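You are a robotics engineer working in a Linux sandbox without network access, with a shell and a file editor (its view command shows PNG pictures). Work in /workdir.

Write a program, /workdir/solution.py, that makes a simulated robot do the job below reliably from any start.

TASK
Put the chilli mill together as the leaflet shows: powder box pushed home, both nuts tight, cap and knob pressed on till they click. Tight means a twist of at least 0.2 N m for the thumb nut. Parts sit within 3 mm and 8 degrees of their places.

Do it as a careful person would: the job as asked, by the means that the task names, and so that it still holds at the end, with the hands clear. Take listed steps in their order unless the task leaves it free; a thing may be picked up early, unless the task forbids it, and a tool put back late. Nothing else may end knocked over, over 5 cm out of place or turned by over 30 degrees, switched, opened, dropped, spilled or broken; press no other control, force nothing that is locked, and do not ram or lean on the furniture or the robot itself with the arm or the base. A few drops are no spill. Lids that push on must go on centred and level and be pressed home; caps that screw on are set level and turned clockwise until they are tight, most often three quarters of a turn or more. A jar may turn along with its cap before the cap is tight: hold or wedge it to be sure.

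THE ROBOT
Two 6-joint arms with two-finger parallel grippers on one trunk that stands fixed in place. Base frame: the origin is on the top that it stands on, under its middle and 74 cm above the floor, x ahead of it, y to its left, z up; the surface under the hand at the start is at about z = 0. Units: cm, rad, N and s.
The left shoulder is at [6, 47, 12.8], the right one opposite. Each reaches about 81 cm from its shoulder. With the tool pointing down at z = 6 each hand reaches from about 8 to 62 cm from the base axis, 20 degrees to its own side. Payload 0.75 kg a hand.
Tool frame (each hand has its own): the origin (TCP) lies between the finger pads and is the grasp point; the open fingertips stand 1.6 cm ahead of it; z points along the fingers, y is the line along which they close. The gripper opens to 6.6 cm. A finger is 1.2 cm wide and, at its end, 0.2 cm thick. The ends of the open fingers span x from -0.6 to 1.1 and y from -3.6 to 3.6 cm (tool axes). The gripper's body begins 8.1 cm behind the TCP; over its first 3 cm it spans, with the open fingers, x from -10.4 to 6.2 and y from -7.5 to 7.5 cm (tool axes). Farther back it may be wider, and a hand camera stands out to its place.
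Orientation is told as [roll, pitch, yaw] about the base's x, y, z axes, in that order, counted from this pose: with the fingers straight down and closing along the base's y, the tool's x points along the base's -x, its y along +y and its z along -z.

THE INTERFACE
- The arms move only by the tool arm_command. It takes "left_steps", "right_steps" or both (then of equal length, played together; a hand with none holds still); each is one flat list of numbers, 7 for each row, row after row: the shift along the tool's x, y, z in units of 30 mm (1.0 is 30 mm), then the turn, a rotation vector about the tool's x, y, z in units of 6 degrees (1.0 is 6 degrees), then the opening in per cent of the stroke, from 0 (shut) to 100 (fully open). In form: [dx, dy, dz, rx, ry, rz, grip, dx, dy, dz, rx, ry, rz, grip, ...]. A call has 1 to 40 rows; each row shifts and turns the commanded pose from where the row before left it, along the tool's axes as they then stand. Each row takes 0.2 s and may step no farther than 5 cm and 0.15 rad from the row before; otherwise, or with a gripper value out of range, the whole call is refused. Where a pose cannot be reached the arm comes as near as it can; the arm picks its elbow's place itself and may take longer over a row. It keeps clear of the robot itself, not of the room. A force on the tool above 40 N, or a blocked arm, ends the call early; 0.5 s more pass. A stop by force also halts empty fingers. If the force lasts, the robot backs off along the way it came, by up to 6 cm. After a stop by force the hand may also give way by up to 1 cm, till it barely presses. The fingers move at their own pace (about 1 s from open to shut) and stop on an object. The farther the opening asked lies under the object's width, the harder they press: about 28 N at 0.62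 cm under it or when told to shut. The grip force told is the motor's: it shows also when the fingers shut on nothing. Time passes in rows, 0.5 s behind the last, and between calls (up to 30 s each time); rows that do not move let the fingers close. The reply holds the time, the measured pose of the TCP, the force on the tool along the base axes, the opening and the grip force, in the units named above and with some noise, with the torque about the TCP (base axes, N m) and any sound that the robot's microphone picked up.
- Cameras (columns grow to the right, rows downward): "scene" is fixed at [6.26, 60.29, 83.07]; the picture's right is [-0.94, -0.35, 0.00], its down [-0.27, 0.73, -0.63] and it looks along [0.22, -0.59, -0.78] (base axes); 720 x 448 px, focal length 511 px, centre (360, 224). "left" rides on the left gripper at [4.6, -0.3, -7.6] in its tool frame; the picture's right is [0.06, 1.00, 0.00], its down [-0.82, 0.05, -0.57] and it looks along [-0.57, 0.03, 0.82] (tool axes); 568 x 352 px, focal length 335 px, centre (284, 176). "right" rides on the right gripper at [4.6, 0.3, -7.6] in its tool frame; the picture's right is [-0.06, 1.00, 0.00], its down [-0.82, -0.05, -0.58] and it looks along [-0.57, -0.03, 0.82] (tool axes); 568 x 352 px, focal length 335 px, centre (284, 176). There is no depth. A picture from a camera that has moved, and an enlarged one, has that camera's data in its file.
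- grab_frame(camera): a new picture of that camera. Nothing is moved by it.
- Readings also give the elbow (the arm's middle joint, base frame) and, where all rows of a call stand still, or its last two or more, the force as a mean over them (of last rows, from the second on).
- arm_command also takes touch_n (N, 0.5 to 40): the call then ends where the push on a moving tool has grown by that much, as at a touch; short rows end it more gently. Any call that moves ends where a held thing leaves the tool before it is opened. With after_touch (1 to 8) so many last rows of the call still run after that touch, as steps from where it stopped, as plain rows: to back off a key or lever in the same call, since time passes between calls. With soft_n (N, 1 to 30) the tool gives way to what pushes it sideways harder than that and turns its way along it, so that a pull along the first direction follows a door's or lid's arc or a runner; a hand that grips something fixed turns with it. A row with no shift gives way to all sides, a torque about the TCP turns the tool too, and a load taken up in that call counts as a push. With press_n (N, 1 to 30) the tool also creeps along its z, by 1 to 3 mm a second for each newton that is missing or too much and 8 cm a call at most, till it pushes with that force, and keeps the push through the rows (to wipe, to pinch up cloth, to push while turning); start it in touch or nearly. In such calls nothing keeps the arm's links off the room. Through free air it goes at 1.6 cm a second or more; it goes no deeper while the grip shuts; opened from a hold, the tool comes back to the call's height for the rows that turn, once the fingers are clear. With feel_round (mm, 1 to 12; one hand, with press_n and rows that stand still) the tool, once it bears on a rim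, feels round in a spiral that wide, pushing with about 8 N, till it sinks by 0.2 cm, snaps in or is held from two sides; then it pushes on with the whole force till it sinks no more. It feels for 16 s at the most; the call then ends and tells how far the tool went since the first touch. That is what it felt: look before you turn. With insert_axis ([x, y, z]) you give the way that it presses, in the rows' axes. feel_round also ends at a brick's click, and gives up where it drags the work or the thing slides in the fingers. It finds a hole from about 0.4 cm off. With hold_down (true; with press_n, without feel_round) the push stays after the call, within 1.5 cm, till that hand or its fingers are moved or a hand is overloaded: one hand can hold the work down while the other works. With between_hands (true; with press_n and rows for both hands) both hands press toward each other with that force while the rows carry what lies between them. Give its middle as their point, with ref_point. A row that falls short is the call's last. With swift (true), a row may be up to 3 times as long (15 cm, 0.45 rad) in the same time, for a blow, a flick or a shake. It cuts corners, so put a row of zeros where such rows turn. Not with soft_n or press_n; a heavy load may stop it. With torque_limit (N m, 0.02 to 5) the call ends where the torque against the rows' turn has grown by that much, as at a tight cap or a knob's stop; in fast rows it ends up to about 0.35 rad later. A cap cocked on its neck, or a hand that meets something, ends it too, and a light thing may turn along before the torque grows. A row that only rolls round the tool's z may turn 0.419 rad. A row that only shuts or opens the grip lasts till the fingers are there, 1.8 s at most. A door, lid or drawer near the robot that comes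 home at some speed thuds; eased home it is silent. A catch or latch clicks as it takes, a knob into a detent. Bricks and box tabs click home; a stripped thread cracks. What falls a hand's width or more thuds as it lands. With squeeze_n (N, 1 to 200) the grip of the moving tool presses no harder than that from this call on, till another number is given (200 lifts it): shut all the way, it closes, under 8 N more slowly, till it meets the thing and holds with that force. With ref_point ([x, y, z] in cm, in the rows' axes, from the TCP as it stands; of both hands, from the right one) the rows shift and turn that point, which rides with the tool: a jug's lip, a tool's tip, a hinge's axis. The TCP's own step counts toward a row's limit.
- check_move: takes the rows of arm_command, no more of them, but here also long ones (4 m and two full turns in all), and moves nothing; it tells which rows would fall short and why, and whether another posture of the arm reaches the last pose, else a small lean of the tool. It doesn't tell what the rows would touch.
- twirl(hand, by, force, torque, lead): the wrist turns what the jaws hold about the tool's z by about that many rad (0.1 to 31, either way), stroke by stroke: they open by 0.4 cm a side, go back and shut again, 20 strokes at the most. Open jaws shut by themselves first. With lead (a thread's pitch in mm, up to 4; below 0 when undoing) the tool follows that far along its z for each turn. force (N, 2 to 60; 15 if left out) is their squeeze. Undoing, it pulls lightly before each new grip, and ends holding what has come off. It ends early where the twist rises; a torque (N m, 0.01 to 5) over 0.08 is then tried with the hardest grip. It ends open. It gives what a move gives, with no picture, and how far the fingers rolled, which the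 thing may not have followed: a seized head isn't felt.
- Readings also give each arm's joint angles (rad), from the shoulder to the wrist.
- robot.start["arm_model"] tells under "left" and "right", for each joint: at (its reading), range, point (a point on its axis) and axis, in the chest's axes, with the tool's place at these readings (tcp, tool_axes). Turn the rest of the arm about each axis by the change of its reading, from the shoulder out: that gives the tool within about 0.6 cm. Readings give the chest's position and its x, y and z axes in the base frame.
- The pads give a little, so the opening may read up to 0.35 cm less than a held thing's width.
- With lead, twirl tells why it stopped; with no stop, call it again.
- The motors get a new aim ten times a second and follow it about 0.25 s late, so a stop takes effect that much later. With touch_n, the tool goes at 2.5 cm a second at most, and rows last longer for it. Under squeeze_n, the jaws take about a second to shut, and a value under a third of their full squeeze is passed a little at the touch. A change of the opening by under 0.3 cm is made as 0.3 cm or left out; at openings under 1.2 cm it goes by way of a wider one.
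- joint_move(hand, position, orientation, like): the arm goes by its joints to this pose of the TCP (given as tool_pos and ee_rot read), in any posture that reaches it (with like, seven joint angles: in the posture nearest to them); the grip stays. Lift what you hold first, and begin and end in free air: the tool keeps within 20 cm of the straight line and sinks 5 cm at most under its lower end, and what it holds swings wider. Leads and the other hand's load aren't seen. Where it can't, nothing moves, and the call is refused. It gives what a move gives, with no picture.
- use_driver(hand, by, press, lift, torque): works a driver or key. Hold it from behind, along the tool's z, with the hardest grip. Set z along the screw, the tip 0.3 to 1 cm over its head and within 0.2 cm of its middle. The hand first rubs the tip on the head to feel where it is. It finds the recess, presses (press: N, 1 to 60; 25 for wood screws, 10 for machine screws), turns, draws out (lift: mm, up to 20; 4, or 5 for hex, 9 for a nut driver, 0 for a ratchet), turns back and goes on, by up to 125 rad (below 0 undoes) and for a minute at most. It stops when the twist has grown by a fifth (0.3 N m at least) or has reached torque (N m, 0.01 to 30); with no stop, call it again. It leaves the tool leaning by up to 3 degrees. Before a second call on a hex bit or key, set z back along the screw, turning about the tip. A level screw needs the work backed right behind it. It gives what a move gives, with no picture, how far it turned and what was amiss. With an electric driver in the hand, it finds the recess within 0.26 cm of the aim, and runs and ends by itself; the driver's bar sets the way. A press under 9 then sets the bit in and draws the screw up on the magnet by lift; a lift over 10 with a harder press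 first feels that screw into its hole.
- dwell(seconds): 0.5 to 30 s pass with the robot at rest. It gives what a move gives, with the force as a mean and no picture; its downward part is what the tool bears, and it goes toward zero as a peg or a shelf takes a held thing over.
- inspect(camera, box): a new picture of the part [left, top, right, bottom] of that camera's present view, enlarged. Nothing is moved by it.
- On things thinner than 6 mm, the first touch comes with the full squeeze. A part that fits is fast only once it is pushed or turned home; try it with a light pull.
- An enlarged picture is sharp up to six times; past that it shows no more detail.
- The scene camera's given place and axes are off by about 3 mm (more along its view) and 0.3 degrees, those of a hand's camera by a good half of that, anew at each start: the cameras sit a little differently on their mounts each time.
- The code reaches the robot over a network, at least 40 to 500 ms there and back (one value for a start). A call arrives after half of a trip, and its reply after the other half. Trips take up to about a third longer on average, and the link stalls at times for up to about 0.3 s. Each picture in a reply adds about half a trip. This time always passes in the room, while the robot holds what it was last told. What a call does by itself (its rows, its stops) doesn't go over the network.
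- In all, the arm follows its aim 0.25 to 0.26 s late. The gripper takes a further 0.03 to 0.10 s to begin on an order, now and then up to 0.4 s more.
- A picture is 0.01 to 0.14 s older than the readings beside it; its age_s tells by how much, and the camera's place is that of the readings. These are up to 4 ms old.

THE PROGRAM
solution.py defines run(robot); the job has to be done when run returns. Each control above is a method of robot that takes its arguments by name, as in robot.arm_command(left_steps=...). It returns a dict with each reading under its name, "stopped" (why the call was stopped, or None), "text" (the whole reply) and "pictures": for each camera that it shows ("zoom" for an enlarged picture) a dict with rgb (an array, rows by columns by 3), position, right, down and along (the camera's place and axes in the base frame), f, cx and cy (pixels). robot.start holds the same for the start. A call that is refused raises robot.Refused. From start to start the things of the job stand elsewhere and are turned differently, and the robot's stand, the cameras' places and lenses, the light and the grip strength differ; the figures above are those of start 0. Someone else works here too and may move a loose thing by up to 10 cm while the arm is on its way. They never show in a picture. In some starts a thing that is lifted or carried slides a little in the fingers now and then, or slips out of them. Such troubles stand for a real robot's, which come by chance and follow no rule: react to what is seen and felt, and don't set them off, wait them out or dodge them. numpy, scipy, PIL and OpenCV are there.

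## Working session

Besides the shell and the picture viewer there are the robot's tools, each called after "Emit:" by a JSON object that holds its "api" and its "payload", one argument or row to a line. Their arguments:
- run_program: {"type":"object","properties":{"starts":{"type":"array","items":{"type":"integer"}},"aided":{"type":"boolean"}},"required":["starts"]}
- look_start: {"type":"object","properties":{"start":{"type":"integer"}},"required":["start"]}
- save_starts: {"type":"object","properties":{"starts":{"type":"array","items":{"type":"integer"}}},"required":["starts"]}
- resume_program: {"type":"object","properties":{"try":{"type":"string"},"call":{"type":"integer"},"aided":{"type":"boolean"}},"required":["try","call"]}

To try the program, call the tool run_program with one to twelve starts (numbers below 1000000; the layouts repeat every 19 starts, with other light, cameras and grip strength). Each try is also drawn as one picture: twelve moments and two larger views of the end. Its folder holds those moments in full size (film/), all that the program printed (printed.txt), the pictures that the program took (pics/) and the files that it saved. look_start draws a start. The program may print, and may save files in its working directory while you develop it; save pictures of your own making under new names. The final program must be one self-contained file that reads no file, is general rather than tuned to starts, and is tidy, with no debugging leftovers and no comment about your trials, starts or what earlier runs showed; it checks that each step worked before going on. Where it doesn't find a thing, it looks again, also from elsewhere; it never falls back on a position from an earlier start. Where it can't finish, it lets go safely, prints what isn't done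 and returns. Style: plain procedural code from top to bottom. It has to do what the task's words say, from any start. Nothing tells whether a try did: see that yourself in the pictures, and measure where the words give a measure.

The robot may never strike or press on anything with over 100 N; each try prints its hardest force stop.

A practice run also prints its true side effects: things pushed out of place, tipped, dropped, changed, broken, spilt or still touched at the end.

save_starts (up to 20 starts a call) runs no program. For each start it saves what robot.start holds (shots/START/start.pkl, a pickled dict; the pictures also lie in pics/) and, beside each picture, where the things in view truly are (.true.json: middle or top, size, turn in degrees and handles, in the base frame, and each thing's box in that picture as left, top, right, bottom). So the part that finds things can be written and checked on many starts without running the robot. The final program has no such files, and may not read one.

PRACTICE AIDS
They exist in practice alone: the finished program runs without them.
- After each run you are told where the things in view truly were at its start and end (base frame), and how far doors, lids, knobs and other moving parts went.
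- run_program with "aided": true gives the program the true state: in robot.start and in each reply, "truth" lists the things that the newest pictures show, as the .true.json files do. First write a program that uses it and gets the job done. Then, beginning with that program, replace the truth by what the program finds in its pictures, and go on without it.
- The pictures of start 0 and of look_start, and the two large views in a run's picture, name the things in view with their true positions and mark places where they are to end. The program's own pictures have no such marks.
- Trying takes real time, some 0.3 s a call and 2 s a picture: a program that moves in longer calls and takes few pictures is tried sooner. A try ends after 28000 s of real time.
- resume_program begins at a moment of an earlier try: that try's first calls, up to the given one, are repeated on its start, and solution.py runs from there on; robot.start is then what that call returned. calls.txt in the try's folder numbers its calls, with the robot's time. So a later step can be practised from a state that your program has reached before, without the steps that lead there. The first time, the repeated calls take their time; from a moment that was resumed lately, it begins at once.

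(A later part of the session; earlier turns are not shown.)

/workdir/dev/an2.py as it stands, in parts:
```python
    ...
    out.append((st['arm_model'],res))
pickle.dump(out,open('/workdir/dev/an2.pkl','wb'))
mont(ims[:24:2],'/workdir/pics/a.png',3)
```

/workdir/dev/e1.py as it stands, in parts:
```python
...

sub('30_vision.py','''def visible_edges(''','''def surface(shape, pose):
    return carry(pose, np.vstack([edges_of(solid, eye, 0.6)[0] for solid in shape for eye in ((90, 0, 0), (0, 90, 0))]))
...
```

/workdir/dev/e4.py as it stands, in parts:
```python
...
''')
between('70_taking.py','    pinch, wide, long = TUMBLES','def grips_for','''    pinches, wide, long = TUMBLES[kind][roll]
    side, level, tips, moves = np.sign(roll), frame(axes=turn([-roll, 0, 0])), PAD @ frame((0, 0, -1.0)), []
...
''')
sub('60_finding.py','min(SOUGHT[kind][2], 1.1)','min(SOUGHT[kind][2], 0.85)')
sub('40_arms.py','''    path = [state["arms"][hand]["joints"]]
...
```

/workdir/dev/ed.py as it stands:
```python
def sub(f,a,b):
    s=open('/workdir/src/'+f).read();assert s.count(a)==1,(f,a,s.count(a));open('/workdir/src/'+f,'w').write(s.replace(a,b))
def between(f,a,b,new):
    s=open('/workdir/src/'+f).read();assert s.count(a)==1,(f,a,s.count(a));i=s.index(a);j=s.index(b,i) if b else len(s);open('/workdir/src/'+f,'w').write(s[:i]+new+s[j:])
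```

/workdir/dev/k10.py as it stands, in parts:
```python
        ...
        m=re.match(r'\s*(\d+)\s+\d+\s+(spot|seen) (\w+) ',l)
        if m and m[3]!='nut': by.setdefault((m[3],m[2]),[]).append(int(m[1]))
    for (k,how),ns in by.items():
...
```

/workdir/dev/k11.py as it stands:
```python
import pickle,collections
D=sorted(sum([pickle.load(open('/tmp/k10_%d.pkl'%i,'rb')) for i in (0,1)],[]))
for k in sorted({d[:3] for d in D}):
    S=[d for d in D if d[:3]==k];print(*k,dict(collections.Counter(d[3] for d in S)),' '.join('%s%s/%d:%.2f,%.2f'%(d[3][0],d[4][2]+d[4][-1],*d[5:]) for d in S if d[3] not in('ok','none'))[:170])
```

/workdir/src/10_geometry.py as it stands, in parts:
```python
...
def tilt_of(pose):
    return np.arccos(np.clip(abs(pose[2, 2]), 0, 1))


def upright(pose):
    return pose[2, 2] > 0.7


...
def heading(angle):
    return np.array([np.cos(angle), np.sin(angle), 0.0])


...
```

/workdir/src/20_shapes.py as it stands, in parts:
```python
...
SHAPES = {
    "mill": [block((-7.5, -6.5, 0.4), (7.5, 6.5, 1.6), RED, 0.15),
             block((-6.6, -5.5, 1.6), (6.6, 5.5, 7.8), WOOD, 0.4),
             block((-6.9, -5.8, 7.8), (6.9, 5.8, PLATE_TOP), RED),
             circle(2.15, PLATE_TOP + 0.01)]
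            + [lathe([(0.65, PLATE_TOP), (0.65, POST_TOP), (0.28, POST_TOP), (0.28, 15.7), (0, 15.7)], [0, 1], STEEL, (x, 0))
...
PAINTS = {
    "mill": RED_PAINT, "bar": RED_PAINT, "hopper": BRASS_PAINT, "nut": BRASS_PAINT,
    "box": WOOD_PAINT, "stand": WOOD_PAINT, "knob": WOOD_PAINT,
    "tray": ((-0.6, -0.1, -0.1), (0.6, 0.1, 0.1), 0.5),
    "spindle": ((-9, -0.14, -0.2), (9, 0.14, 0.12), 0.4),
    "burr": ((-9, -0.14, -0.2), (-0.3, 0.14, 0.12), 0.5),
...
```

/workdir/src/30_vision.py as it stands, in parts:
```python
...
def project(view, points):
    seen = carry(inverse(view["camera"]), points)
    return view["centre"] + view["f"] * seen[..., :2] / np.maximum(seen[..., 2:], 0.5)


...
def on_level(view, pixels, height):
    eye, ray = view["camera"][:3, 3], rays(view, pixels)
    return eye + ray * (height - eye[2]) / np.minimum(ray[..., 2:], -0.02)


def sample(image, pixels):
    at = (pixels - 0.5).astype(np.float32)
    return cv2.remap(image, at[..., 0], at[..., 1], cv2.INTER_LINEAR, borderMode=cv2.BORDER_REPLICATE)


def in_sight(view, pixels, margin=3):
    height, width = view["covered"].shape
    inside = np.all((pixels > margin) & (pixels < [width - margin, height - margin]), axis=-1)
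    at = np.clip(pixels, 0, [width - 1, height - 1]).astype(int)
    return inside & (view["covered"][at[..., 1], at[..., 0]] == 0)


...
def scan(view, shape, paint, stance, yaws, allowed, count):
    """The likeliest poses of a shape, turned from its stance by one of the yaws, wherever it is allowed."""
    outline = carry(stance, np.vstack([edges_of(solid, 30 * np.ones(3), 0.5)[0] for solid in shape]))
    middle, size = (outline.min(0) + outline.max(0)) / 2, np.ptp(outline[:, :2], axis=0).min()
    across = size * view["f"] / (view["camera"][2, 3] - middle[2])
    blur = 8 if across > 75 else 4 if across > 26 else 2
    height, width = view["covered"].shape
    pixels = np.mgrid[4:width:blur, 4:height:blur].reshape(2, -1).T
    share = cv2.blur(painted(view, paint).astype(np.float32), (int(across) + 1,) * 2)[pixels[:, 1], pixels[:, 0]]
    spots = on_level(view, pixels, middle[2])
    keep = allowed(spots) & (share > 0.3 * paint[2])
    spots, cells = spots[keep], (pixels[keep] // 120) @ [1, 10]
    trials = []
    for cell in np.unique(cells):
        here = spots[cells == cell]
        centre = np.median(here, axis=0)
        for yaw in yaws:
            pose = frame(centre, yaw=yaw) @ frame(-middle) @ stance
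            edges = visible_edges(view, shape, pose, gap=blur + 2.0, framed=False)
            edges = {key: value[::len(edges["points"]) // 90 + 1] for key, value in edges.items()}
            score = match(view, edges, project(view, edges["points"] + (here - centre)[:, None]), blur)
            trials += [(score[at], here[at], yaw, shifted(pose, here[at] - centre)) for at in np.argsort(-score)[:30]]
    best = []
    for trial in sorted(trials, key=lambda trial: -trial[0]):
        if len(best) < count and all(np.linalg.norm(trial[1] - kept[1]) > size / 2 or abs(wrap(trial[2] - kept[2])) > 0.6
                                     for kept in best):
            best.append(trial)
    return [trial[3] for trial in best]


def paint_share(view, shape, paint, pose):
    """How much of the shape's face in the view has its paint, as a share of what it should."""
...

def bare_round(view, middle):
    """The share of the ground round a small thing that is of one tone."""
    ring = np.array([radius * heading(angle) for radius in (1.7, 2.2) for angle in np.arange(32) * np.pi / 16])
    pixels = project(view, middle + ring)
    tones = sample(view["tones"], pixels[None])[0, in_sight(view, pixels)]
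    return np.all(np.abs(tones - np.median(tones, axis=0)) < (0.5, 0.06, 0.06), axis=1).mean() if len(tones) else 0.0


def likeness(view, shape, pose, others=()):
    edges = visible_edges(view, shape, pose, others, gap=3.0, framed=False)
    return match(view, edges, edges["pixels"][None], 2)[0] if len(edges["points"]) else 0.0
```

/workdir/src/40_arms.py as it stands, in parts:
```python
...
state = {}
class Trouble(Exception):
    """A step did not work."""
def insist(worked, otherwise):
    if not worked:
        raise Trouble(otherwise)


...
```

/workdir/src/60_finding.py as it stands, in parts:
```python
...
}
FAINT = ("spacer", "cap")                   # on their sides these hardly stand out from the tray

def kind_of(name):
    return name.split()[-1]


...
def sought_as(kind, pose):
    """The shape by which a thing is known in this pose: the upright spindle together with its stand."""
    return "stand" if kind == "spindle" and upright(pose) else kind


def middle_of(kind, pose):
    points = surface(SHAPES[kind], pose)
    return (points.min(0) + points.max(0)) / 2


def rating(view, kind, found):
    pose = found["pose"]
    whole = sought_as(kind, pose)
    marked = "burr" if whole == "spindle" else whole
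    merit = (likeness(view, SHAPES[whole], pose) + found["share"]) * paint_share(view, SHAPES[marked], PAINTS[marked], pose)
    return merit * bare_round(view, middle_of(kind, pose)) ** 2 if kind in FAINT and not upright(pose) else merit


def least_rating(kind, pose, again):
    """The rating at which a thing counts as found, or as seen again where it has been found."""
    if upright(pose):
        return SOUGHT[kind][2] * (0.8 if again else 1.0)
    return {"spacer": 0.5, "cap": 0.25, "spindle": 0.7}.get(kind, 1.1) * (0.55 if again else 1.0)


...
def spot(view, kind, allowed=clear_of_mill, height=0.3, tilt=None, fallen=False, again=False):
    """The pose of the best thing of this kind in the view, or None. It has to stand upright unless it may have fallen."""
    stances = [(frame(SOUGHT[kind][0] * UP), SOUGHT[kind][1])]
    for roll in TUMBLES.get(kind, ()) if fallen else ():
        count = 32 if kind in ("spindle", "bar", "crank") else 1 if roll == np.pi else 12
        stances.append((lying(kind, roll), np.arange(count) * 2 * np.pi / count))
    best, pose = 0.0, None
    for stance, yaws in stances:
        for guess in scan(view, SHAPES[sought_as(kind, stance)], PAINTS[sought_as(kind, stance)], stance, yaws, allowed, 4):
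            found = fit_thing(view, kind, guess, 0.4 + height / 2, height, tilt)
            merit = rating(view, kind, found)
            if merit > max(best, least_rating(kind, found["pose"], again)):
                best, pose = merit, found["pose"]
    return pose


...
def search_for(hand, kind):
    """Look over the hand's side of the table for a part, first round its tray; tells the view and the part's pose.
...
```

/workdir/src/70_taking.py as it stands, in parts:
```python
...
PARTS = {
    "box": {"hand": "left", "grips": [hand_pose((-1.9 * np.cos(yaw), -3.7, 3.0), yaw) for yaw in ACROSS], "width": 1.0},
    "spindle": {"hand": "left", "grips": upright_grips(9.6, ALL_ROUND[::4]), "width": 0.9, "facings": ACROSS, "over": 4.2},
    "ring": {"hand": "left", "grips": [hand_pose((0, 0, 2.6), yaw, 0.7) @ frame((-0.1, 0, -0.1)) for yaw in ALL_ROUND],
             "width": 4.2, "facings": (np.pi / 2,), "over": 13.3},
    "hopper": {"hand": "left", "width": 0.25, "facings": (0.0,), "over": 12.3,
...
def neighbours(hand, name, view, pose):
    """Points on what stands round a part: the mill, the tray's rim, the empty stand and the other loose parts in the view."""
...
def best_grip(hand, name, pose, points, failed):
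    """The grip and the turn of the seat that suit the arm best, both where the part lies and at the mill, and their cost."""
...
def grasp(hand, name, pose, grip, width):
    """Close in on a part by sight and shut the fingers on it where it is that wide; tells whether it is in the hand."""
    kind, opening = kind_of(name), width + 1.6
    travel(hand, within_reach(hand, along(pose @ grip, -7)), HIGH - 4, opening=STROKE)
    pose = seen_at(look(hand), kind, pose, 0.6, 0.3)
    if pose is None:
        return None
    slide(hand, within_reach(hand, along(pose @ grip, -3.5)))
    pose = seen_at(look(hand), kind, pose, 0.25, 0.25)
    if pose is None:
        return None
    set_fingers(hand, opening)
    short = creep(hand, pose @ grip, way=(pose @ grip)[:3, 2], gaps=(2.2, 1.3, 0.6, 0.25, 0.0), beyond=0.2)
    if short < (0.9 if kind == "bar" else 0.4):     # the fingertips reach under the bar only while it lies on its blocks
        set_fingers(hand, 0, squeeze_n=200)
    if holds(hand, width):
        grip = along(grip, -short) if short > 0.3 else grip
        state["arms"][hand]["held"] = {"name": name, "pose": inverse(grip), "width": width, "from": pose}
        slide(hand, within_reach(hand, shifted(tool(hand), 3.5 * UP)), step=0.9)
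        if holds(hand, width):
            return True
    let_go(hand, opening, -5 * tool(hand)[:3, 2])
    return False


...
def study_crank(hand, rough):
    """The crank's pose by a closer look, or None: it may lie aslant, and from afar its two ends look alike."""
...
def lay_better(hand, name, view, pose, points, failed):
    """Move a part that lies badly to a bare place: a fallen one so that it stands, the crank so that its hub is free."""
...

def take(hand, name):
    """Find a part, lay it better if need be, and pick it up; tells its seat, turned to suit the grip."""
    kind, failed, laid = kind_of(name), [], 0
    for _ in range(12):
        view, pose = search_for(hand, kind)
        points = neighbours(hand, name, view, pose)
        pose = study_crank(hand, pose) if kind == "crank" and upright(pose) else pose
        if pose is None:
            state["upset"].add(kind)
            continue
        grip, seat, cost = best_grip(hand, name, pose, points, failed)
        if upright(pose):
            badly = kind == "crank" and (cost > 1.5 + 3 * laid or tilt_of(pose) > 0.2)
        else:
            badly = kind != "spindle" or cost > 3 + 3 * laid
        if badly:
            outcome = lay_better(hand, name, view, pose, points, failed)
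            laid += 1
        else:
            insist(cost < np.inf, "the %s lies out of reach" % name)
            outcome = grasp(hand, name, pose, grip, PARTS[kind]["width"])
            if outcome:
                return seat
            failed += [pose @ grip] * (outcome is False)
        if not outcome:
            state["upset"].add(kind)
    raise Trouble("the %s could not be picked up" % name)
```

```bash
cd /workdir/dev && cat > /tmp/e.py <<'EOF'
import sys;sys.path.insert(0,'/workdir/dev')
from ed import *
between('30_vision.py','def bare_round(','def likeness(','''def bare_round(view, middles):
    """For each place of a small thing, the share of the ground round it that is of one tone."""
    ring = np.array([radius * heading(angle + radius) for radius in (1.4, 1.8, 2.2) for angle in np.arange(16) * np.pi / 8])
    pixels = project(view, middles[:, None] + ring)
    tones = sample(view["tones"], pixels)
    alike = np.all(np.abs(tones - np.median(tones, axis=1, keepdims=True)) < (0.6, 0.06, 0.06), axis=2)
    return (alike & in_sight(view, pixels)).mean(1)


''')
sub('60_finding.py','''    merit = (likeness(view, SHAPES[whole], pose) + found["share"]) * paint_share(view, SHAPES[marked], PAINTS[marked], pose)
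    return merit * bare_round(view, middle_of(kind, pose)) ** 2 if kind in FAINT and not upright(pose) else merit
''','''    return (likeness(view, SHAPES[whole], pose) + found["share"]) * paint_share(view, SHAPES[marked], PAINTS[marked], pose)
''')
sub('60_finding.py','''        for guess in scan(view, SHAPES[sought_as(kind, stance)], PAINTS[sought_as(kind, stance)], stance, yaws, allowed, 4):
''','''        whole, faint = sought_as(kind, stance), kind in FAINT and not upright(stance)
        where = (lambda spots: allowed(spots) & (bare_round(view, spots) > BARE)) if faint else allowed
        for guess in scan(view, SHAPES[whole], PAINTS[whole], stance, yaws, where, 4):
''')
sub('60_finding.py','FAINT = (','import os;BARE=float(os.environ.get("BARE",.95))\nFAINT = (')
sub('30_vision.py','''    spots = on_level(view, pixels, middle[2])
    keep = allowed(spots) & (share > 0.3 * paint[2])
    spots, cells = spots[keep], (pixels[keep] // 120) @ [1, 10]
''','''    spots = on_level(view, pixels, middle[2])
    keep = allowed(spots) & (share > 0.3 * paint[2])
    spots, cells = spots[keep], (pixels[keep] // 120) @ [1, 10]
''')
EOF
python3 /tmp/e.py; sed -i "s/if m and m\[3\]!='nut':/if m and m[3] in os.environ.get('K','spindle ring hopper bar spacer crank cap knob').split():/" k10.py; sed -i 's/%s%s\/%d:%.2f,%.2f/%s%s\/%d/; s/\*d\[5:\])/d[5])/' k11.py
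export OMP_NUM_THREADS=1 OPENBLAS_NUM_THREADS=1 K="spacer cap"; for b in 0.9 0.97; do export BARE=$b; python3 k10.py 0 & python3 k10.py 1; wait; python3 k11.py; echo; done
```

```text
bar lying far {'none': 4, 'ok': 14} 
bar lying zoom {'ok': 3} 
bar up far {'ok': 2} 
bar up seen {'ok': 10} 
bar up zoom {'ok': 2} 
cap lying far {'FALSE': 1, 'FALSE-unseen': 2, 'STANCE': 7, 'none': 1, 'ok': 8} F53/199 F53/206 F53/211 S51/384 S51/440 S51/465 S51/548 S51/652 S53/204 S53/216
cap lying seen {'STANCE': 1, 'ok': 1} S53/221
cap lying zoom {'STANCE': 1, 'none': 3, 'ok': 5} S53/219
cap up far {'FALSE': 1, 'FALSE-unseen': 1, 'STANCE': 1, 'none': 6, 'ok': 4} F51/208 F51/194 S51/187
cap up seen {'STANCE': 1, 'ok': 5} S51/185
cap up zoom {'none': 8} 
crank up far {'ok': 7} 
crank up seen {'STANCE': 6, 'ok': 29} S42/29 S52/58 S52/60 S52/89 S52/122 S55/411
crank up zoom {'ok': 7} 
hopper lying far {'ok': 1} 
hopper lying seen {'ok': 1} 
hopper lying zoom {'ok': 1} 
hopper up far {'ok': 2} 
hopper up seen {'ok': 5} 
hopper up zoom {'ok': 2} 
knob lying far {'STANCE': 1, 'ok': 3} S51/833
knob lying seen {'STANCE': 2, 'ok': 6} S51/838 S51/840
knob lying zoom {'STANCE': 1, 'ok': 3} S51/836
knob up far {'ok': 2} 
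knob up seen {'ok': 8} 
knob up zoom {'ok': 2} 
ring lying far {'ok': 12} 
ring lying seen {'ok': 9} 
ring lying zoom {'FALSE': 1, 'ok': 11} F44/198
ring up far {'ok': 3} 
ring up seen {'ok': 8} 
ring up zoom {'ok': 3} 
spacer lying far {'FALSE-unseen': 5, 'missed': 12, 'none': 6} F50/142 F50/151 F50/165 F50/259 F50/268 m50/138 m50/147 m50/149 m50/221 m50/243 m50/255 m50/257 m50/278 m50/283 m50/302 m50/318 m50/335
spacer lying seen {'ok': 4} 
spacer lying zoom {'FALSE': 3, 'FALSE-unseen': 11, 'none': 2, 'ok': 1} F50/145 F50/314 F50/321 F50/154 F50/163 F50/177 F50/201 F50/226 F50/248 F50/262 F50/271 F50/288 F50/326 F50/331
spacer up far {'FALSE': 1, 'ok': 1} F51/701
spacer up seen {'ok': 7} 
spacer up zoom {'FALSE-unseen': 1, 'ok': 1} F51/704
spindle lying far {'FALSE': 2, 'FALSE-unseen': 1, 'missed': 6, 'none': 3, 'ok': 16} F45/82 F45/84 F54/175 m45/88 m45/90 m45/92 m54/171 m54/173 m54/184
spindle lying seen {'missed': 1} m45/80
spindle lying zoom {'FALSE-unseen': 1, 'ok': 12} F54/178
spindle up seen {'FALSE': 1, 'missed': 1, 'ok': 4} F55/57 m45/54

bar lying far {'none': 4, 'ok': 14} 
bar lying zoom {'ok': 3} 
bar up far {'ok': 2} 
bar up seen {'ok': 10} 
bar up zoom {'ok': 2} 
cap lying far {'FALSE': 1, 'FALSE-unseen': 2, 'STANCE': 7, 'none': 1, 'ok': 8} F53/199 F53/206 F53/211 S51/384 S51/440 S51/465 S51/548 S51/652 S53/204 S53/216
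cap lying seen {'STANCE': 1, 'ok': 1} S53/221
cap lying zoom {'STANCE': 1, 'none': 3, 'ok': 5} S53/219
cap up far {'FALSE': 1, 'FALSE-unseen': 1, 'STANCE': 1, 'none': 6, 'ok': 4} F51/208 F51/194 S51/187
cap up seen {'STANCE': 1, 'ok': 5} S51/185
cap up zoom {'none': 8} 
crank up far {'ok': 7} 
crank up seen {'STANCE': 6, 'ok': 29} S42/29 S52/58 S52/60 S52/89 S52/122 S55/411
crank up zoom {'ok': 7} 
hopper lying far {'ok': 1} 
hopper lying seen {'ok': 1} 
hopper lying zoom {'ok': 1} 
hopper up far {'ok': 2} 
hopper up seen {'ok': 5} 
hopper up zoom {'ok': 2} 
knob lying far {'STANCE': 1, 'ok': 3} S51/833
knob lying seen {'STANCE': 2, 'ok': 6} S51/838 S51/840
knob lying zoom {'STANCE': 1, 'ok': 3} S51/836
knob up far {'ok': 2} 
knob up seen {'ok': 8} 
knob up zoom {'ok': 2} 
ring lying far {'ok': 12} 
ring lying seen {'ok': 9} 
ring lying zoom {'FALSE': 1, 'ok': 11} F44/198
ring up far {'ok': 3} 
ring up seen {'ok': 8} 
ring up zoom {'ok': 3} 
spacer lying far {'FALSE-unseen': 5, 'missed': 12, 'none': 6} F50/142 F50/151 F50/165 F50/259 F50/268 m50/138 m50/147 m50/149 m50/221 m50/243 m50/255 m50/257 m50/278 m50/283 m50/302 m50/318 m50/335
spacer lying seen {'ok': 4} 
spacer lying zoom {'FALSE': 3, 'FALSE-unseen': 11, 'none': 2, 'ok': 1} F50/145 F50/314 F50/321 F50/154 F50/163 F50/177 F50/201 F50/226 F50/248 F50/262 F50/271 F50/288 F50/326 F50/331
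spacer up far {'FALSE': 1, 'ok': 1} F51/701
spacer up seen {'ok': 7} 
spacer up zoom {'FALSE-unseen': 1, 'ok': 1} F51/704
spindle lying far {'FALSE': 2, 'FALSE-unseen': 1, 'missed': 6, 'none': 3, 'ok': 16} F45/82 F45/84 F54/175 m45/88 m45/90 m45/92 m54/171 m54/173 m54/184
spindle lying seen {'missed': 1} m45/80
spindle lying zoom {'FALSE-unseen': 1, 'ok': 12} F54/178
spindle up seen {'FALSE': 1, 'missed': 1, 'ok': 4} F55/57 m45/54
Traceback (most recent call last):
  File "/workdir/dev/k10.py", line 23, in <module>
    P=spot(v,kind,(lambda s:np.linalg.norm((s-C)[:,:2],axis=1)<3) if near and vis else clear_of_mill,fallen=True,again=near)
  File "/workdir/src/60_finding.py", line 120, in spot
    for guess in scan(view, SHAPES[whole], PAINTS[whole], stance, yaws, where, 4):
                 ~~~~^^^^^^^^^^^^^^^^^^^^^^^^^^^^^^^^^^^^^^^^^^^^^^^^^^^^^^^^^^^^
  File "/workdir/src/30_vision.py", line 297, in scan
    keep = allowed(spots) & (share > 0.3 * paint[2])
           ~~~~~~~^^^^^^^
  File "/workdir/src/60_finding.py", line 119, in <lambda>
    where = (lambda spots: allowed(spots) & (bare_round(view, spots) > BARE)) if faint else allowed
                                             ~~~~~~~~~~^^^^^^^^^^^^^
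  File "/workdir/src/30_vision.py", line 333, in bare_round
    tones = sample(view["tones"], pixels)
  File "/workdir/src/30_vision.py", line 33, in sample
    return cv2.remap(image, at[..., 0], at[..., 1], cv2.INTER_LINEAR, borderMode=cv2.BORDER_REPLICATE)
           ~~~~~~~~~^^^^^^^^^^^^^^^^^^^^^^^^^^^^^^^^^^^^^^^^^^^^^^^^^^^^^^^^^^^^^^^^^^^^^^^^^^^^^^^^^^
cv2.error: OpenCV(4.12.0) /io/opencv/modules/imgproc/src/imgwarp.cpp:1713: error: (-215:Assertion failed) dst.cols < SHRT_MAX && dst.rows < SHRT_MAX && src.cols < SHRT_MAX && src.rows < SHRT_MAX in function 'remap'

Traceback (most recent call last):
  File "/workdir/dev/k10.py", line 23, in <module>
    P=spot(v,kind,(lambda s:np.linalg.norm((s-C)[:,:2],axis=1)<3) if near and vis else clear_of_mill,fallen=True,again=near)
  File "/workdir/src/60_finding.py", line 120, in spot
    for guess in scan(view, SHAPES[whole], PAINTS[whole], stance, yaws, where, 4):
                 ~~~~^^^^^^^^^^^^^^^^^^^^^^^^^^^^^^^^^^^^^^^^^^^^^^^^^^^^^^^^^^^^
  File "/workdir/src/30_vision.py", line 297, in scan
    keep = allowed(spots) & (share > 0.3 * paint[2])
           ~~~~~~~^^^^^^^
  File "/workdir/src/60_finding.py", line 119, in <lambda>
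    where = (lambda spots: allowed(spots) & (bare_round(view, spots) > BARE)) if faint else allowed
                                             ~~~~~~~~~~^^^^^^^^^^^^^
  File "/workdir/src/30_vision.py", line 333, in bare_round
    tones = sample(view["tones"], pixels)
  File "/workdir/src/30_vision.py", line 33, in sample
    return cv2.remap(image, at[..., 0], at[..., 1], cv2.INTER_LINEAR, borderMode=cv2.BORDER_REPLICATE)
           ~~~~~~~~~^^^^^^^^^^^^^^^^^^^^^^^^^^^^^^^^^^^^^^^^^^^^^^^^^^^^^^^^^^^^^^^^^^^^^^^^^^^^^^^^^^
cv2.error: OpenCV(4.12.0) /io/opencv/modules/imgproc/src/imgwarp.cpp:1713: error: (-215:Assertion failed) dst.cols < SHRT_MAX && dst.rows < SHRT_MAX && src.cols < SHRT_MAX && src.rows < SHRT_MAX in function 'remap'

Traceback (most recent call last):
  File "/workdir/dev/k10.py", line 23, in <module>
    P=spot(v,kind,(lambda s:np.linalg.norm((s-C)[:,:2],axis=1)<3) if near and vis else clear_of_mill,fallen=True,again=near)
  File "/workdir/src/60_finding.py", line 120, in spot
    for guess in scan(view, SHAPES[whole], PAINTS[whole], stance, yaws, where, 4):
                 ~~~~^^^^^^^^^^^^^^^^^^^^^^^^^^^^^^^^^^^^^^^^^^^^^^^^^^^^^^^^^^^^
  File "/workdir/src/30_vision.py", line 297, in scan
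    keep = allowed(spots) & (share > 0.3 * paint[2])
           ~~~~~~~^^^^^^^
  File "/workdir/src/60_finding.py", line 119, in <lambda>
    where = (lambda spots: allowed(spots) & (bare_round(view, spots) > BARE)) if faint else allowed
                                             ~~~~~~~~~~^^^^^^^^^^^^^
  File "/workdir/src/30_vision.py", line 333, in bare_round
    tones = sample(view["tones"], pixels)
  File "/workdir/src/30_vision.py", line 33, in sample
    return cv2.remap(image, at[..., 0], at[..., 1], cv2.INTER_LINEAR, borderMode=cv2.BORDER_REPLICATE)
           ~~~~~~~~~^^^^^^^^^^^^^^^^^^^^^^^^^^^^^^^^^^^^^^^^^^^^^^^^^^^^^^^^^^^^^^^^^^^^^^^^^^^^^^^^^^
cv2.error: OpenCV(4.12.0) /io/opencv/modules/imgproc/src/imgwarp.cpp:1713: error: (-215:Assertion failed) dst.cols < SHRT_MAX && dst.rows < SHRT_MAX && src.cols < SHRT_MAX && src.rows < SHRT_MAX in function 'remap'

Traceback (most recent call last):
  File "/workdir/dev/k10.py", line 23, in <module>
    P=spot(v,kind,(lambda s:np.linalg.norm((s-C)[:,:2],axis=1)<3) if near and vis else clear_of_mill,fallen=True,again=near)
  File "/workdir/src/60_finding.py", line 120, in spot
    for guess in scan(view, SHAPES[whole], PAINTS[whole], stance, yaws, where, 4):
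                 ~~~~^^^^^^^^^^^^^^^^^^^^^^^^^^^^^^^^^^^^^^^^^^^^^^^^^^^^^^^^^^^^
  File "/workdir/src/30_vision.py", line 297, in scan
    keep = allowed(spots) & (share > 0.3 * paint[2])
           ~~~~~~~^^^^^^^
  File "/workdir/src/60_finding.py", line 119, in <lambda>
    where = (lambda spots: allowed(spots) & (bare_round(view, spots) > BARE)) if faint else allowed
                                             ~~~~~~~~~~^^^^^^^^^^^^^
  File "/workdir/src/30_vision.py", line 333, in bare_round
    tones = sample(view["tones"], pixels)
  File "/workdir/src/30_vision.py", line 33, in sample
    return cv2.remap(image, at[..., 0], at[..., 1], cv2.INTER_LINEAR, borderMode=cv2.BORDER_REPLICATE)
           ~~~~~~~~~^^^^^^^^^^^^^^^^^^^^^^^^^^^^^^^^^^^^^^^^^^^^^^^^^^^^^^^^^^^^^^^^^^^^^^^^^^^^^^^^^^
cv2.error: OpenCV(4.12.0) /io/opencv/modules/imgproc/src/imgwarp.cpp:1713: error: (-215:Assertion failed) dst.cols < SHRT_MAX && dst.rows < SHRT_MAX && src.cols < SHRT_MAX && src.rows < SHRT_MAX in function 'remap'
```

```bash
cd /workdir/dev && cat > /tmp/e.py <<'EOF'
import sys;sys.path.insert(0,'/workdir/dev')
from ed import *
sub('30_vision.py','''    tones = sample(view["tones"], pixels)
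    alike =''','''    at = np.clip(pixels, 0, np.array(view["covered"].shape[::-1]) - 1).astype(int)
    tones = view["tones"][at[..., 1], at[..., 0]]
    alike =''')
EOF
python3 /tmp/e.py; rm /tmp/k10_*
export OMP_NUM_THREADS=1 OPENBLAS_NUM_THREADS=1 K="spacer cap"; for b in 0.88 0.96; do export BARE=$b; python3 k10.py 0 2>&1 | tail -n 2 & python3 k10.py 1 2>&1 | tail -n 2; wait; python3 k11.py; echo; done
```

```text
cap lying far {'FALSE': 1, 'FALSE-unseen': 3, 'STANCE': 7, 'none': 2, 'ok': 7} F53/199 F51/553 F53/206 F53/211 S51/384 S51/523 S51/606 S51/624 S51/654 S53/204 S53/216
cap lying seen {'ok': 2} 
cap lying zoom {'STANCE': 2, 'none': 3, 'ok': 6} S53/202 S53/219
cap up far {'FALSE': 1, 'STANCE': 1, 'none': 4, 'ok': 3} F51/293 S51/157
cap up seen {'STANCE': 1, 'ok': 3} S51/185
cap up zoom {'STANCE': 1, 'none': 5, 'ok': 3} S51/232
spacer lying far {'FALSE': 5, 'FALSE-unseen': 7, 'none': 3, 'ok': 10} F50/147 F50/198 F50/243 F50/302 F50/335 F50/140 F50/142 F50/160 F50/223 F50/245 F50/304 F50/328
spacer lying seen {'ok': 2} 
spacer lying zoom {'FALSE': 2, 'FALSE-unseen': 13} F50/253 F50/314 F50/154 F50/163 F50/168 F50/177 F50/201 F50/226 F50/248 F50/271 F50/276 F50/281 F50/288 F50/326 F50/331
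spacer up far {'STANCE': 1, 'ok': 1} S51/701
spacer up seen {'ok': 7} 
spacer up zoom {'FALSE-unseen': 1, 'ok': 1} F51/704

cap lying far {'FALSE': 1, 'FALSE-unseen': 3, 'STANCE': 7, 'none': 2, 'ok': 7} F53/199 F51/553 F53/206 F53/211 S51/384 S51/523 S51/606 S51/624 S51/654 S53/204 S53/216
cap lying seen {'ok': 2} 
cap lying zoom {'STANCE': 3, 'none': 3, 'ok': 5} S53/202 S53/209 S53/219
cap up far {'FALSE': 1, 'none': 4, 'ok': 4} F51/293
cap up seen {'STANCE': 1, 'ok': 3} S51/185
cap up zoom {'STANCE': 1, 'none': 5, 'ok': 3} S51/232
spacer lying far {'FALSE-unseen': 1, 'none': 9, 'ok': 15} F50/285
spacer lying seen {'ok': 2} 
spacer lying zoom {'FALSE': 2, 'FALSE-unseen': 5, 'none': 8} F50/253 F50/314 F50/154 F50/163 F50/248 F50/271 F50/288
spacer up far {'missed': 1, 'ok': 1} m51/701
spacer up seen {'ok': 7} 
spacer up zoom {'none': 1, 'ok': 1} 
```

```bash
cd /workdir/dev && cat > /tmp/e.py <<'EOF'
import sys;sys.path.insert(0,'/workdir/dev')
from ed import *
sub('60_finding.py','import os;BARE=float(os.environ.get("BARE",.95))\n','')
sub('60_finding.py','> BARE))','> 0.95))')
sub('60_finding.py','''            merit = rating(view, kind, found)
            if merit > max(best''','''            merit = rating(view, kind, found) * (0.85 if faint else 1.0)
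            if merit > max(best''')
sub('60_finding.py','{"spacer": 0.5, "cap": 0.25, "spindle": 0.7}','{"spacer": 0.45, "cap": 0.22, "spindle": 0.7}')
sub('70_taking.py','''    if short < (0.9 if kind == "bar" else 0.4):     # the fingertips reach under the bar only while it lies on its blocks
''','''    if short < (0.4 if upright(pose) and kind != "bar" else 0.9):       # by what lies low, the fingertips may meet the tray
''')
between('70_taking.py','def take(hand, name):','    raise Trouble("the %s could not be picked up" % name)','''def take(hand, name):
    """Find a part, lay it better if need be, and pick it up; tells its seat, turned to suit the grip."""
    kind, failed, laid = kind_of(name), [], 0
    for attempt in range(12):
        if failed or attempt > laid + 1:
            state["upset"].add(kind)
        view, pose = search_for(hand, kind)
        points = neighbours(hand, name, view, pose)
        pose = study_crank(hand, pose) if kind == "crank" and upright(pose) else pose
        if pose is None:
            continue
        grip, seat, cost = best_grip(hand, name, pose, points, failed)
        if upright(pose):
            badly = kind == "crank" and (cost > 1.5 + 3 * laid or tilt_of(pose) > 0.2)
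        else:
            badly = kind != "spindle" or cost > 3 + 3 * laid
        if badly:
            laid += bool(lay_better(hand, name, view, pose, points, failed))
            continue
        insist(cost < np.inf, "the %s lies out of reach" % name)
        outcome = grasp(hand, name, pose, grip, PARTS[kind]["width"])
        if outcome:
            return seat
        failed += [pose @ grip] * (outcome is False)
''')
EOF
python3 /tmp/e.py; cd .. && ./build.sh none.py; cat dev/none.py; cat dev/sum.sh
```

```text
2319 solution.py

#!/bin/bash
# sum.sh RUN : troubles of each try
cd /workdir; for d in $(ls -dv runs/$1_*); do echo "$d $(tail -1 $d/printed.txt | cut -c1-120) [$(tail -1 $d/log.txt | cut -c1-10)]"; grep -E "TROUBLE|Traceback|Error|AGAIN|LIFTOFF|start_box False|grasp .* (False|None)|  ! |squeeze" $d/log.txt | grep -v -E "force changed by as much|'heard: snap'\]" | sed 's/arm_command //; s/; cp is now.*//' | cut -c1-${2:-130} | head -${3:-14}; done
```

Emit:
{"api": "run_program", "payload": {
  "starts": [38,40,42,43,44,45],
  "aided": true
}}

```text
start 38: the program ran to its end; ended at 1206 s after 803 calls; force stops 0; side effects: none; picture: runs/056_start38/film.png
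truly, at the start (base frame, cm): chilli mill middle [30.4, 2.6, 7.9], turned 81.0 degrees; powder box middle [30.0, 23.4, 2.4], turned -91.0 degrees; burr spindle middle [44.1, 20.7, 7.5], turned -91.0 degrees; ring burr middle [29.3, 35.4, 1.5], turned -91.0 degrees; brass hopper middle [41.7, 33.8, 2.8], turned -91.0 degrees; red bridge bar middle [45.1, -20.5, 1.6], turned -89.0 degrees; white spacer middle [29.3, -28.8, 1.4], turned -89.0 degrees; black crank middle [39.5, -37.9, 2.1], turned 162.0 degrees; thumb nut middle [29.0, -15.8, 1.1], turned -89.0 degrees; thumb nut middle [29.1, -22.3, 1.1], turned -89.0 degrees; domed cap middle [29.4, -34.8, 1.4], turned -89.0 degrees; wooden crank knob middle [38.9, -33.6, 2.2], turned -89.0 degrees; crank tray middle [36.7, -25.6, 0.7], turned -89.0 degrees; burr tray middle [36.2, 30.8, 1.2], turned -91.0 degrees; leaflet middle [62.7, 1.4, 13.3], turned -90.0 degrees
truly, at the end (base frame, cm): chilli mill middle [18.9, -1.3, 7.9], turned 175.0 degrees; powder box middle [18.9, 0.8, 3.5], turned 175.0 degrees; burr spindle middle [18.8, -1.3, 12.8], turned 177.0 degrees; ring burr middle [18.8, -1.3, 8.8], turned 107.0 degrees; brass hopper middle [18.8, -1.3, 10.9], turned 133.0 degrees; red bridge bar middle [18.9, -1.3, 14.1], turned 175.0 degrees; white spacer middle [18.9, -1.3, 15.5], turned -139.0 degrees; black crank middle [18.7, -4.8, 17.7], turned -93.0 degrees; thumb nut middle [13.3, -0.9, 15.2], turned -148.0 degrees; thumb nut middle [24.5, -1.8, 15.2], turned -146.0 degrees; domed cap middle [18.8, -1.4, 19.2], turned -118.0 degrees; wooden crank knob middle [18.5, -8.4, 18.7], turned -110.0 degrees; burr tray middle [36.2, 30.8, 1.2], turned -91.0 degrees; crank tray middle [36.7, -25.6,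 0.7], turned -89.0 degrees; top lunch tin middle [20.5, -68.5, 2.3], turned -90.0 degrees
The mill is put together.

start 40: the program ran to its end; ended at 1219 s after 803 calls; force stops 0; side effects: none; picture: runs/056_start40/film.png
truly, at the start (base frame, cm): chilli mill middle [36.9, -2.2, 7.9], turned 131.0 degrees; powder box middle [29.9, 20.3, 2.4], turned -87.0 degrees; burr spindle middle [44.1, 18.4, 7.5], turned -87.0 degrees; ring burr middle [28.5, 32.3, 1.5], turned -87.0 degrees; brass hopper middle [41.1, 31.3, 2.8], turned -87.0 degrees; red bridge bar middle [45.0, -28.0, 1.6], turned -89.0 degrees; white spacer middle [29.1, -36.2, 1.4], turned -89.0 degrees; black crank middle [51.7, -30.4, 2.4], turned -52.0 degrees; thumb nut middle [28.9, -23.2, 1.1], turned -89.0 degrees; thumb nut middle [29.0, -29.7, 1.1], turned -89.0 degrees; domed cap middle [29.2, -42.2, 1.4], turned -89.0 degrees; wooden crank knob middle [38.7, -41.1, 2.2], turned -89.0 degrees; crank tray middle [36.6, -33.1, 0.7], turned -89.0 degrees; burr tray middle [35.7, 28.1, 1.2], turned -87.0 degrees; leaflet middle [63.2, -1.3, 13.3], turned -91.0 degrees
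truly, at the end (base frame, cm): chilli mill middle [18.4, -1.0, 7.9], turned 173.0 degrees; powder box middle [18.6, 1.1, 3.5], turned 173.0 degrees; burr spindle middle [18.5, -1.1, 12.8], turned 175.0 degrees; ring burr middle [18.4, -1.0, 8.8], turned 103.0 degrees; brass hopper middle [18.3, -1.0, 10.9], turned 135.0 degrees; red bridge bar middle [18.5, -1.0, 14.1], turned 173.0 degrees; white spacer middle [18.5, -1.1, 15.5], turned -119.0 degrees; black crank middle [18.2, -4.6, 17.7], turned -95.0 degrees; thumb nut middle [12.9, -0.3, 15.2], turned -148.0 degrees; thumb nut middle [24.0, -1.6, 15.2], turned -148.0 degrees; domed cap middle [18.5, -1.1, 19.2], turned -92.0 degrees; wooden crank knob middle [17.9, -8.2, 18.6], turned -95.0 degrees; burr tray middle [35.7, 28.1, 1.2], turned -87.0 degrees; crank tray middle [36.6, -33.1, 0.7], turned -89.0 degrees
The mill is put together.

start 42: the program ran to its end; ended at 1077 s after 826 calls; force stops 0; side effects: none; picture: runs/056_start42/film.png
truly, at the start (base frame, cm): chilli mill middle [36.8, -1.7, 7.9], turned -114.0 degrees; powder box middle [29.6, 19.5, 2.4], turned -88.0 degrees; burr spindle middle [43.8, 17.5, 7.5], turned -88.0 degrees; ring burr middle [28.4, 31.5, 1.5], turned -88.0 degrees; brass hopper middle [40.9, 30.4, 2.8], turned -88.0 degrees; red bridge bar middle [45.4, -24.8, 1.6], turned -92.0 degrees; white spacer middle [29.1, -32.2, 1.4], turned -92.0 degrees; black crank middle [46.7, -37.6, 2.3], turned -165.0 degrees; thumb nut middle [29.6, -19.2, 1.1], turned -92.0 degrees; thumb nut middle [29.3, -25.7, 1.1], turned -92.0 degrees; domed cap middle [28.9, -38.2, 1.4], turned -92.0 degrees; wooden crank knob middle [38.4, -37.5, 2.2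], turned -92.0 degrees; crank tray middle [36.7, -29.4, 0.7], turned -92.0 degrees; burr tray middle [35.5, 27.2, 1.2], turned -88.0 degrees; leaflet middle [62.6, -3.0, 13.3], turned -90.0 degrees
truly, at the end (base frame, cm): chilli mill middle [18.5, -0.9, 7.9], turned 164.0 degrees; powder box middle [19.0, 1.1, 3.5], turned 164.0 degrees; burr spindle middle [18.5, -1.0, 12.8], turned -17.0 degrees; ring burr middle [18.5, -0.9, 8.8], turned 127.0 degrees; brass hopper middle [18.6, -0.8, 10.9], turned 125.0 degrees; red bridge bar middle [18.5, -1.0, 14.1], turned 164.0 degrees; white spacer middle [18.5, -1.0, 15.5], turned -153.0 degrees; black crank middle [17.5, -4.4, 17.7], turned -107.0 degrees; thumb nut middle [13.1, 0.6, 15.2], turned 22.0 degrees; thumb nut middle [23.9, -2.4, 15.2], turned -158.0 degrees; domed cap middle [18.5, -1.1, 19.2], turned -130.0 degrees; wooden crank knob middle [16.5, -7.9, 18.6], turned 62.0 degrees; burr tray middle [35.5, 27.2, 1.2], turned -88.0 degrees; crank tray middle [36.7, -29.4, 0.7], turned -92.0 degrees
The mill is put together.

start 43: the program did not end by itself; ended at 663 s after 448 calls; force stops 0; side effects: ml nut0 is still touched; picture: runs/056_start43/film.png
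truly, at the start (base frame, cm): chilli mill middle [28.2, 2.1, 7.9], turned 156.0 degrees; powder box middle [24.5, 23.3, 2.4], turned -92.0 degrees; burr spindle middle [38.5, 20.3, 7.5], turned -92.0 degrees; ring burr middle [24.1, 35.4, 1.5], turned -92.0 degrees; brass hopper middle [36.5, 33.4, 2.8], turned -92.0 degrees; red bridge bar middle [40.0, -21.0, 1.6], turned -90.0 degrees; white spacer middle [24.0, -29.0, 1.4], turned -90.0 degrees; black crank middle [40.8, -36.9, 2.3], turned -86.0 degrees; thumb nut middle [24.0, -16.0, 1.1], turned -90.0 degrees; thumb nut middle [24.0, -22.5, 1.1], turned -90.0 degrees; domed cap middle [24.0, -35.0, 1.4], turned -90.0 degrees; wooden crank knob middle [33.5, -34.0, 2.2], turned -90.0 degrees; crank tray middle [31.5, -26.0, 0.7], turned -90.0 degrees; burr tray middle [30.9, 30.6, 1.2], turned -92.0 degrees; leaflet middle [57.9, -1.3, 13.3], turned -89.0 degrees
truly, at the end (base frame, cm): chilli mill middle [19.3, -0.5, 7.9], turned 172.0 degrees; powder box middle [19.6, 1.6, 3.5], turned 172.0 degrees; burr spindle middle [19.3, -0.5, 12.8], turned -98.0 degrees; ring burr middle [19.3, -0.5, 8.8], turned -78.0 degrees; brass hopper middle [19.4, -0.6, 10.9], turned 128.0 degrees; red bridge bar middle [19.3, -0.5, 14.2], turned 172.0 degrees; white spacer middle [24.0, -29.0, 1.4], turned -90.0 degrees; thumb nut middle [13.8, 0.3, 15.8], turned -117.0 degrees; thumb nut middle [24.8, -1.3, 15.2], turned -174.0 degrees; domed cap middle [24.0, -35.0, 1.4], turned -90.0 degrees; wooden crank knob middle [33.5, -34.0, 2.2], turned -90.0 degrees; burr tray middle [30.9, 30.6, 1.2], turned -92.0 degrees; crank tray middle [31.5, -26.0, 0.7], turned -90.0 degrees; leaflet middle [57.9, -1.3, 13.3],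 turned -89.0 degrees

start 44: the program ran to its end; ended at 1104 s after 833 calls; force stops 0; side effects: none; picture: runs/056_start44/film.png
truly, at the start (base frame, cm): chilli mill middle [29.6, 10.3, 7.9], turned -1.0 degrees; powder box middle [30.2, 29.8, 2.4], turned -89.0 degrees; burr spindle middle [44.4, 27.5, 7.5], turned -89.0 degrees; ring burr middle [29.2, 41.8, 1.5], turned -89.0 degrees; brass hopper middle [41.7, 40.4, 2.8], turned -89.0 degrees; red bridge bar middle [45.3, -14.5, 1.6], turned -89.0 degrees; white spacer middle [29.5, -22.8, 1.4], turned -89.0 degrees; black crank middle [36.4, -17.1, 2.5], turned 142.0 degrees; thumb nut middle [29.4, -16.3, 1.1], turned -89.0 degrees; domed cap middle [29.6, -28.8, 1.4], turned -89.0 degrees; wooden crank knob middle [39.1, -27.6, 2.2], turned -89.0 degrees; crank tray middle [36.9, -19.7, 0.7], turned -89.0 degrees; burr tray middle [36.2, 37.4, 1.2], turned -89.0 degrees; leaflet middle [63.8, 5.3, 13.3], turned -91.0 degrees
truly, at the end (base frame, cm): chilli mill middle [18.5, 2.9, 7.9], turned -178.0 degrees; powder box middle [18.4, 5.1, 3.5], turned -178.0 degrees; burr spindle middle [18.5, 2.9, 12.8], turned -177.0 degrees; ring burr middle [18.5, 3.0, 8.8], turned -66.0 degrees; brass hopper middle [18.5, 3.0, 10.9], turned 121.0 degrees; red bridge bar middle [18.4, 2.9, 14.1], turned -178.0 degrees; white spacer middle [18.5, 2.9, 15.5], turned -131.0 degrees; black crank middle [18.7, -0.7, 17.7], turned -87.0 degrees; thumb nut middle [12.9, 2.7, 15.2], turned -141.0 degrees; thumb nut middle [24.1, 3.1, 15.2], turned -128.0 degrees; domed cap middle [18.5, 2.8, 19.2], turned -132.0 degrees; wooden crank knob middle [18.9, -4.3, 18.6], turned -103.0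 degrees; burr tray middle [36.2, 37.4, 1.2], turned -89.0 degrees; crank tray middle [37.1, -20.0, 0.7], turned -88.0 degrees; top lunch tin middle [20.5, -63.5, 2.3], turned -90.0 degrees; rice tin middle [6.5, -63.5, 2.3], turned -90.0 degrees
The mill is put together.

start 45: the program ran to its end; ended at 1047 s after 801 calls; force stops 0; side effects: none; picture: runs/056_start45/film.png
truly, at the start (base frame, cm): chilli mill middle [36.8, -6.8, 7.9], turned -92.0 degrees; powder box middle [31.2, 12.2, 2.4], turned -90.0 degrees; burr spindle middle [45.3, 9.9, 7.5], turned -90.0 degrees; ring burr middle [30.2, 24.2, 1.5], turned -90.0 degrees; brass hopper middle [42.7, 22.8, 2.8], turned -90.0 degrees; red bridge bar middle [45.0, -31.0, 1.6], turned -90.0 degrees; white spacer middle [29.0, -39.0, 1.4], turned -90.0 degrees; black crank middle [48.3, -46.5, 2.5], turned 1.0 degrees; thumb nut middle [29.0, -26.0, 1.1], turned -90.0 degrees; thumb nut middle [29.0, -32.5, 1.1], turned -90.0 degrees; domed cap middle [29.0, -45.0, 1.4], turned -90.0 degrees; wooden crank knob middle [38.5, -44.0, 2.2], turned -90.0 degrees; crank tray middle [36.5, -36.0, 0.7], turned -90.0 degrees; burr tray middle [37.2, 19.8, 1.2], turned -90.0 degrees; leaflet middle [63.4, -7.0, 13.3], turned -92.0 degrees
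truly, at the end (base frame, cm): chilli mill middle [17.1, -1.9, 7.9], turned 167.0 degrees; powder box middle [17.5, 0.1, 3.5], turned 167.0 degrees; burr spindle middle [17.1, -2.0, 12.8], turned 169.0 degrees; ring burr middle [17.1, -1.9, 8.8], turned 123.0 degrees; brass hopper middle [17.2, -1.9, 10.9], turned 126.0 degrees; red bridge bar middle [17.1, -2.0, 14.1], turned 167.0 degrees; white spacer middle [17.1, -2.0, 15.5], turned -125.0 degrees; black crank middle [16.3, -5.5, 17.7], turned -101.0 degrees; thumb nut middle [11.6, -0.7, 15.2], turned 25.0 degrees; thumb nut middle [22.5, -3.2, 15.2], turned -129.0 degrees; domed cap middle [17.1, -2.1, 19.2], turned -104.0 degrees; wooden crank knob middle [15.6, -9.0, 18.6], turned -103.0 degrees; crank tray middle [36.5, -36.0, 0.7], turned -90.0 degrees; burr tray middle [37.2, 19.8, 1.2], turned -90.0 degrees
Stopped: the knob is not in its place. Not done: knob.
```

```bash
cd /workdir; dev/sum.sh 056; tail -n 5 runs/056_start43/log.txt | cut -c1-200; tail -n 3 runs/056_start43/calls.txt | cut -c1-200; cat runs/056_start43/printed.txt; tail -n 22 runs/056_start45/log.txt | grep -v '^ *[0-9]* *[0-9]*       \.' | cut -c1-220
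```

```text
runs/056_start38 The mill is put together. [ 801  1195]
 796  1193   squeeze True REL [0.09 0.11] y67 t0 z[18.2, 20.2] REL [-0.22  7.11] y75 t3 z[16.8, 20.5]
runs/056_start40 The mill is put together. [ 801  1208]
 174   263   LIFTOFF
 796  1205   squeeze True REL [-0.11  0.09] y95 t1 z[18.2, 20.2] REL [-0.38  7.21] y92 t4 z[16.7, 20.5]
runs/056_start42 The mill is put together. [ 824  1066]
 239   316   LIFTOFF
 819  1064   squeeze True REL [-0.06  0.19] y66 t1 z[18.2, 20.2] REL [-0.01  7.28] y-102 t4 z[16.7, 20.5]
runs/056_start43  [ 447   644]
runs/056_start44 The mill is put together. [ 831  1094]
  82   124   grasp box 1.0 None shut 0.00 short 0.00
 826  1092   squeeze True REL [0.  0.1] y46 t1 z[18.2, 20.2] REL [-0.15  7.21] y75 t4 z[16.8, 20.5]
runs/056_start45 Stopped: the knob is not in its place. Not done: knob. [ 799  1035]
 279   362   LIFTOFF
 792  1033   squeeze True REL [-0.04  0.19] y89 t1 z[18.2, 20.2] REL [-0.14  7.26] y90 t3 z[16.8, 20.4]
 799  1035 TROUBLE <run_path>.Trouble: the knob is not in its place
 423   612     seen nut (23.98 -16.41 0.36 y-0.0 t0.1) 2.40 
 433   624   grasp second nut 2.6 True shut 2.45 short -0.15
 439   630   gauge second nut (5.70 -0.15 17.15 y157.3 t0.1) -> 0.80/46 (5.66 0.05 17.34 y157.3 t0.3) 0.76/43 (5.65 0.06 17.35 y157.4 t1.5) REL [ 5.66 -0.01] y68 t0 z[17.2, 18.7] [-5.56  0.03] y14 t0 
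 444   635   gauge second nut (5.60 -0.02 16.44 y157.6 t0.4) -> 0.82/45 (5.59 -0.02 16.50 y157.5 t0.8) 0.82/46 (5.58 -0.02 16.50 y157.5 t1.3) REL [ 5.56 -0.03] y69 t0 z[16.4, 17.8] [-5.56  0.03] y14 t
 447   644   enter 1.15 True in 3 calls (5.62 0.04 15.33 y157.4 t0.5) [1.5, 10.4, 2.6] 2.44
446 641.2 s arm_command
447 644.2 s arm_command
448 663.2 s arm_command
 780  1011     seen knob (16.04 -9.45 16.99 y0.0 t2.1) 2.34 
 789  1018    ! arm_command {'squeeze_n': 200} ['heard: snap'] None
 789  1024     fingers 4.12 33.0 [-0.6, 0.3, 1.1]
 792  1033   squeeze True REL [-0.04  0.19] y89 t1 z[18.2, 20.2] REL [-0.14  7.26] y90 t3 z[16.8, 20.4]
 795  1035   meas crank (-0.06 0.11 16.62 y90.7 t3.6) -> 0.59/74 (-0.03 0.08 16.58 y91.3 t3.9) REL [-0.03  3.69] y92 t3 z[16.1, 19.3] l0.61/321 r0.63/233
 797  1035   meas knob (-0.19 7.25 16.79 y0.0 t0.0) -> 0.43/25 (-0.16 7.26 16.95 y-0.0 t0.5) REL [-0.14  7.26] y90 t3 z[16.8, 20.4] l0.64/342 r0.65/240
 797  1035   meas knob (-0.19 7.25 16.79 y0.0 t0.0) -> 0.61/38 (-0.12 7.05 16.98 y0.0 t7.5) REL [-0.14  7.26] y90 t3 z[16.8, 20.4] l0.64/342 r0.65/240
 799  1035   meas knob (-0.19 7.25 16.79 y0.0 t0.0) -> 0.44/26 (-0.20 7.27 16.94 y0.0 t0.2) REL [-0.14  7.26] y90 t3 z[16.8, 20.4] l0.62/333 r0.66/241
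 799  1035   meas knob (-0.19 7.25 16.79 y0.0 t0.0) -> 0.62/38 (-0.12 7.05 16.98 y-0.0 t7.5) REL [-0.14  7.26] y90 t3 z[16.8, 20.4] l0.62/333 r0.66/241
 799  1035 TROUBLE <run_path>.Trouble: the knob is not in its place
 799  1035 == knob REL [-0.14  7.26] y90 t3 z[16.8, 20.4]
```

```bash
cd /workdir && for s in 38 40 42 44 45; do echo -n "$s: "; ls -l --time-style=+%H:%M runs/056_start$s/v*.pkl | awk '{print $6}' | sort | uniq -c | awk '$2>="02:24" && $2<="02:42" {printf "%s(%s) ", $2,$1}'; echo; awk 'NR>1 && $2-p>9 {printf "[%s +%.0f] ", $1, $2-p} {p=$2}' runs/056_start$s/calls.txt; echo; done
```

```text
38: 02:24(1) 02:25(1) 02:26(1) 02:27(1) 02:28(4) 02:37(3) 02:38(3) 02:39(1) 02:40(2) 02:41(1) 02:42(1) 
[434 +33] [589 +11] 
40: 02:24(2) 02:25(1) 02:26(1) 02:27(1) 02:28(1) 02:38(5) 02:39(5) 02:40(1) 02:41(2) 02:42(1) 
[426 +10] [427 +15] 
42: 02:24(1) 02:25(2) 02:26(1) 02:27(5) 02:29(1) 02:37(4) 02:38(1) 02:39(2) 02:40(2) 02:41(2) 02:42(1) 
[460 +31] 
44: 02:24(2) 02:25(1) 02:26(1) 02:27(1) 02:28(2) 02:37(2) 02:38(6) 02:39(3) 02:40(1) 02:41(2) 02:42(2) 
[451 +31] 
45: 02:24(4) 02:25(3) 02:26(3) 02:27(1) 02:28(1) 02:29(1) 02:37(1) 02:38(2) 02:39(1) 02:40(2) 02:41(5) 02:42(5) 
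[490 +31] 
```

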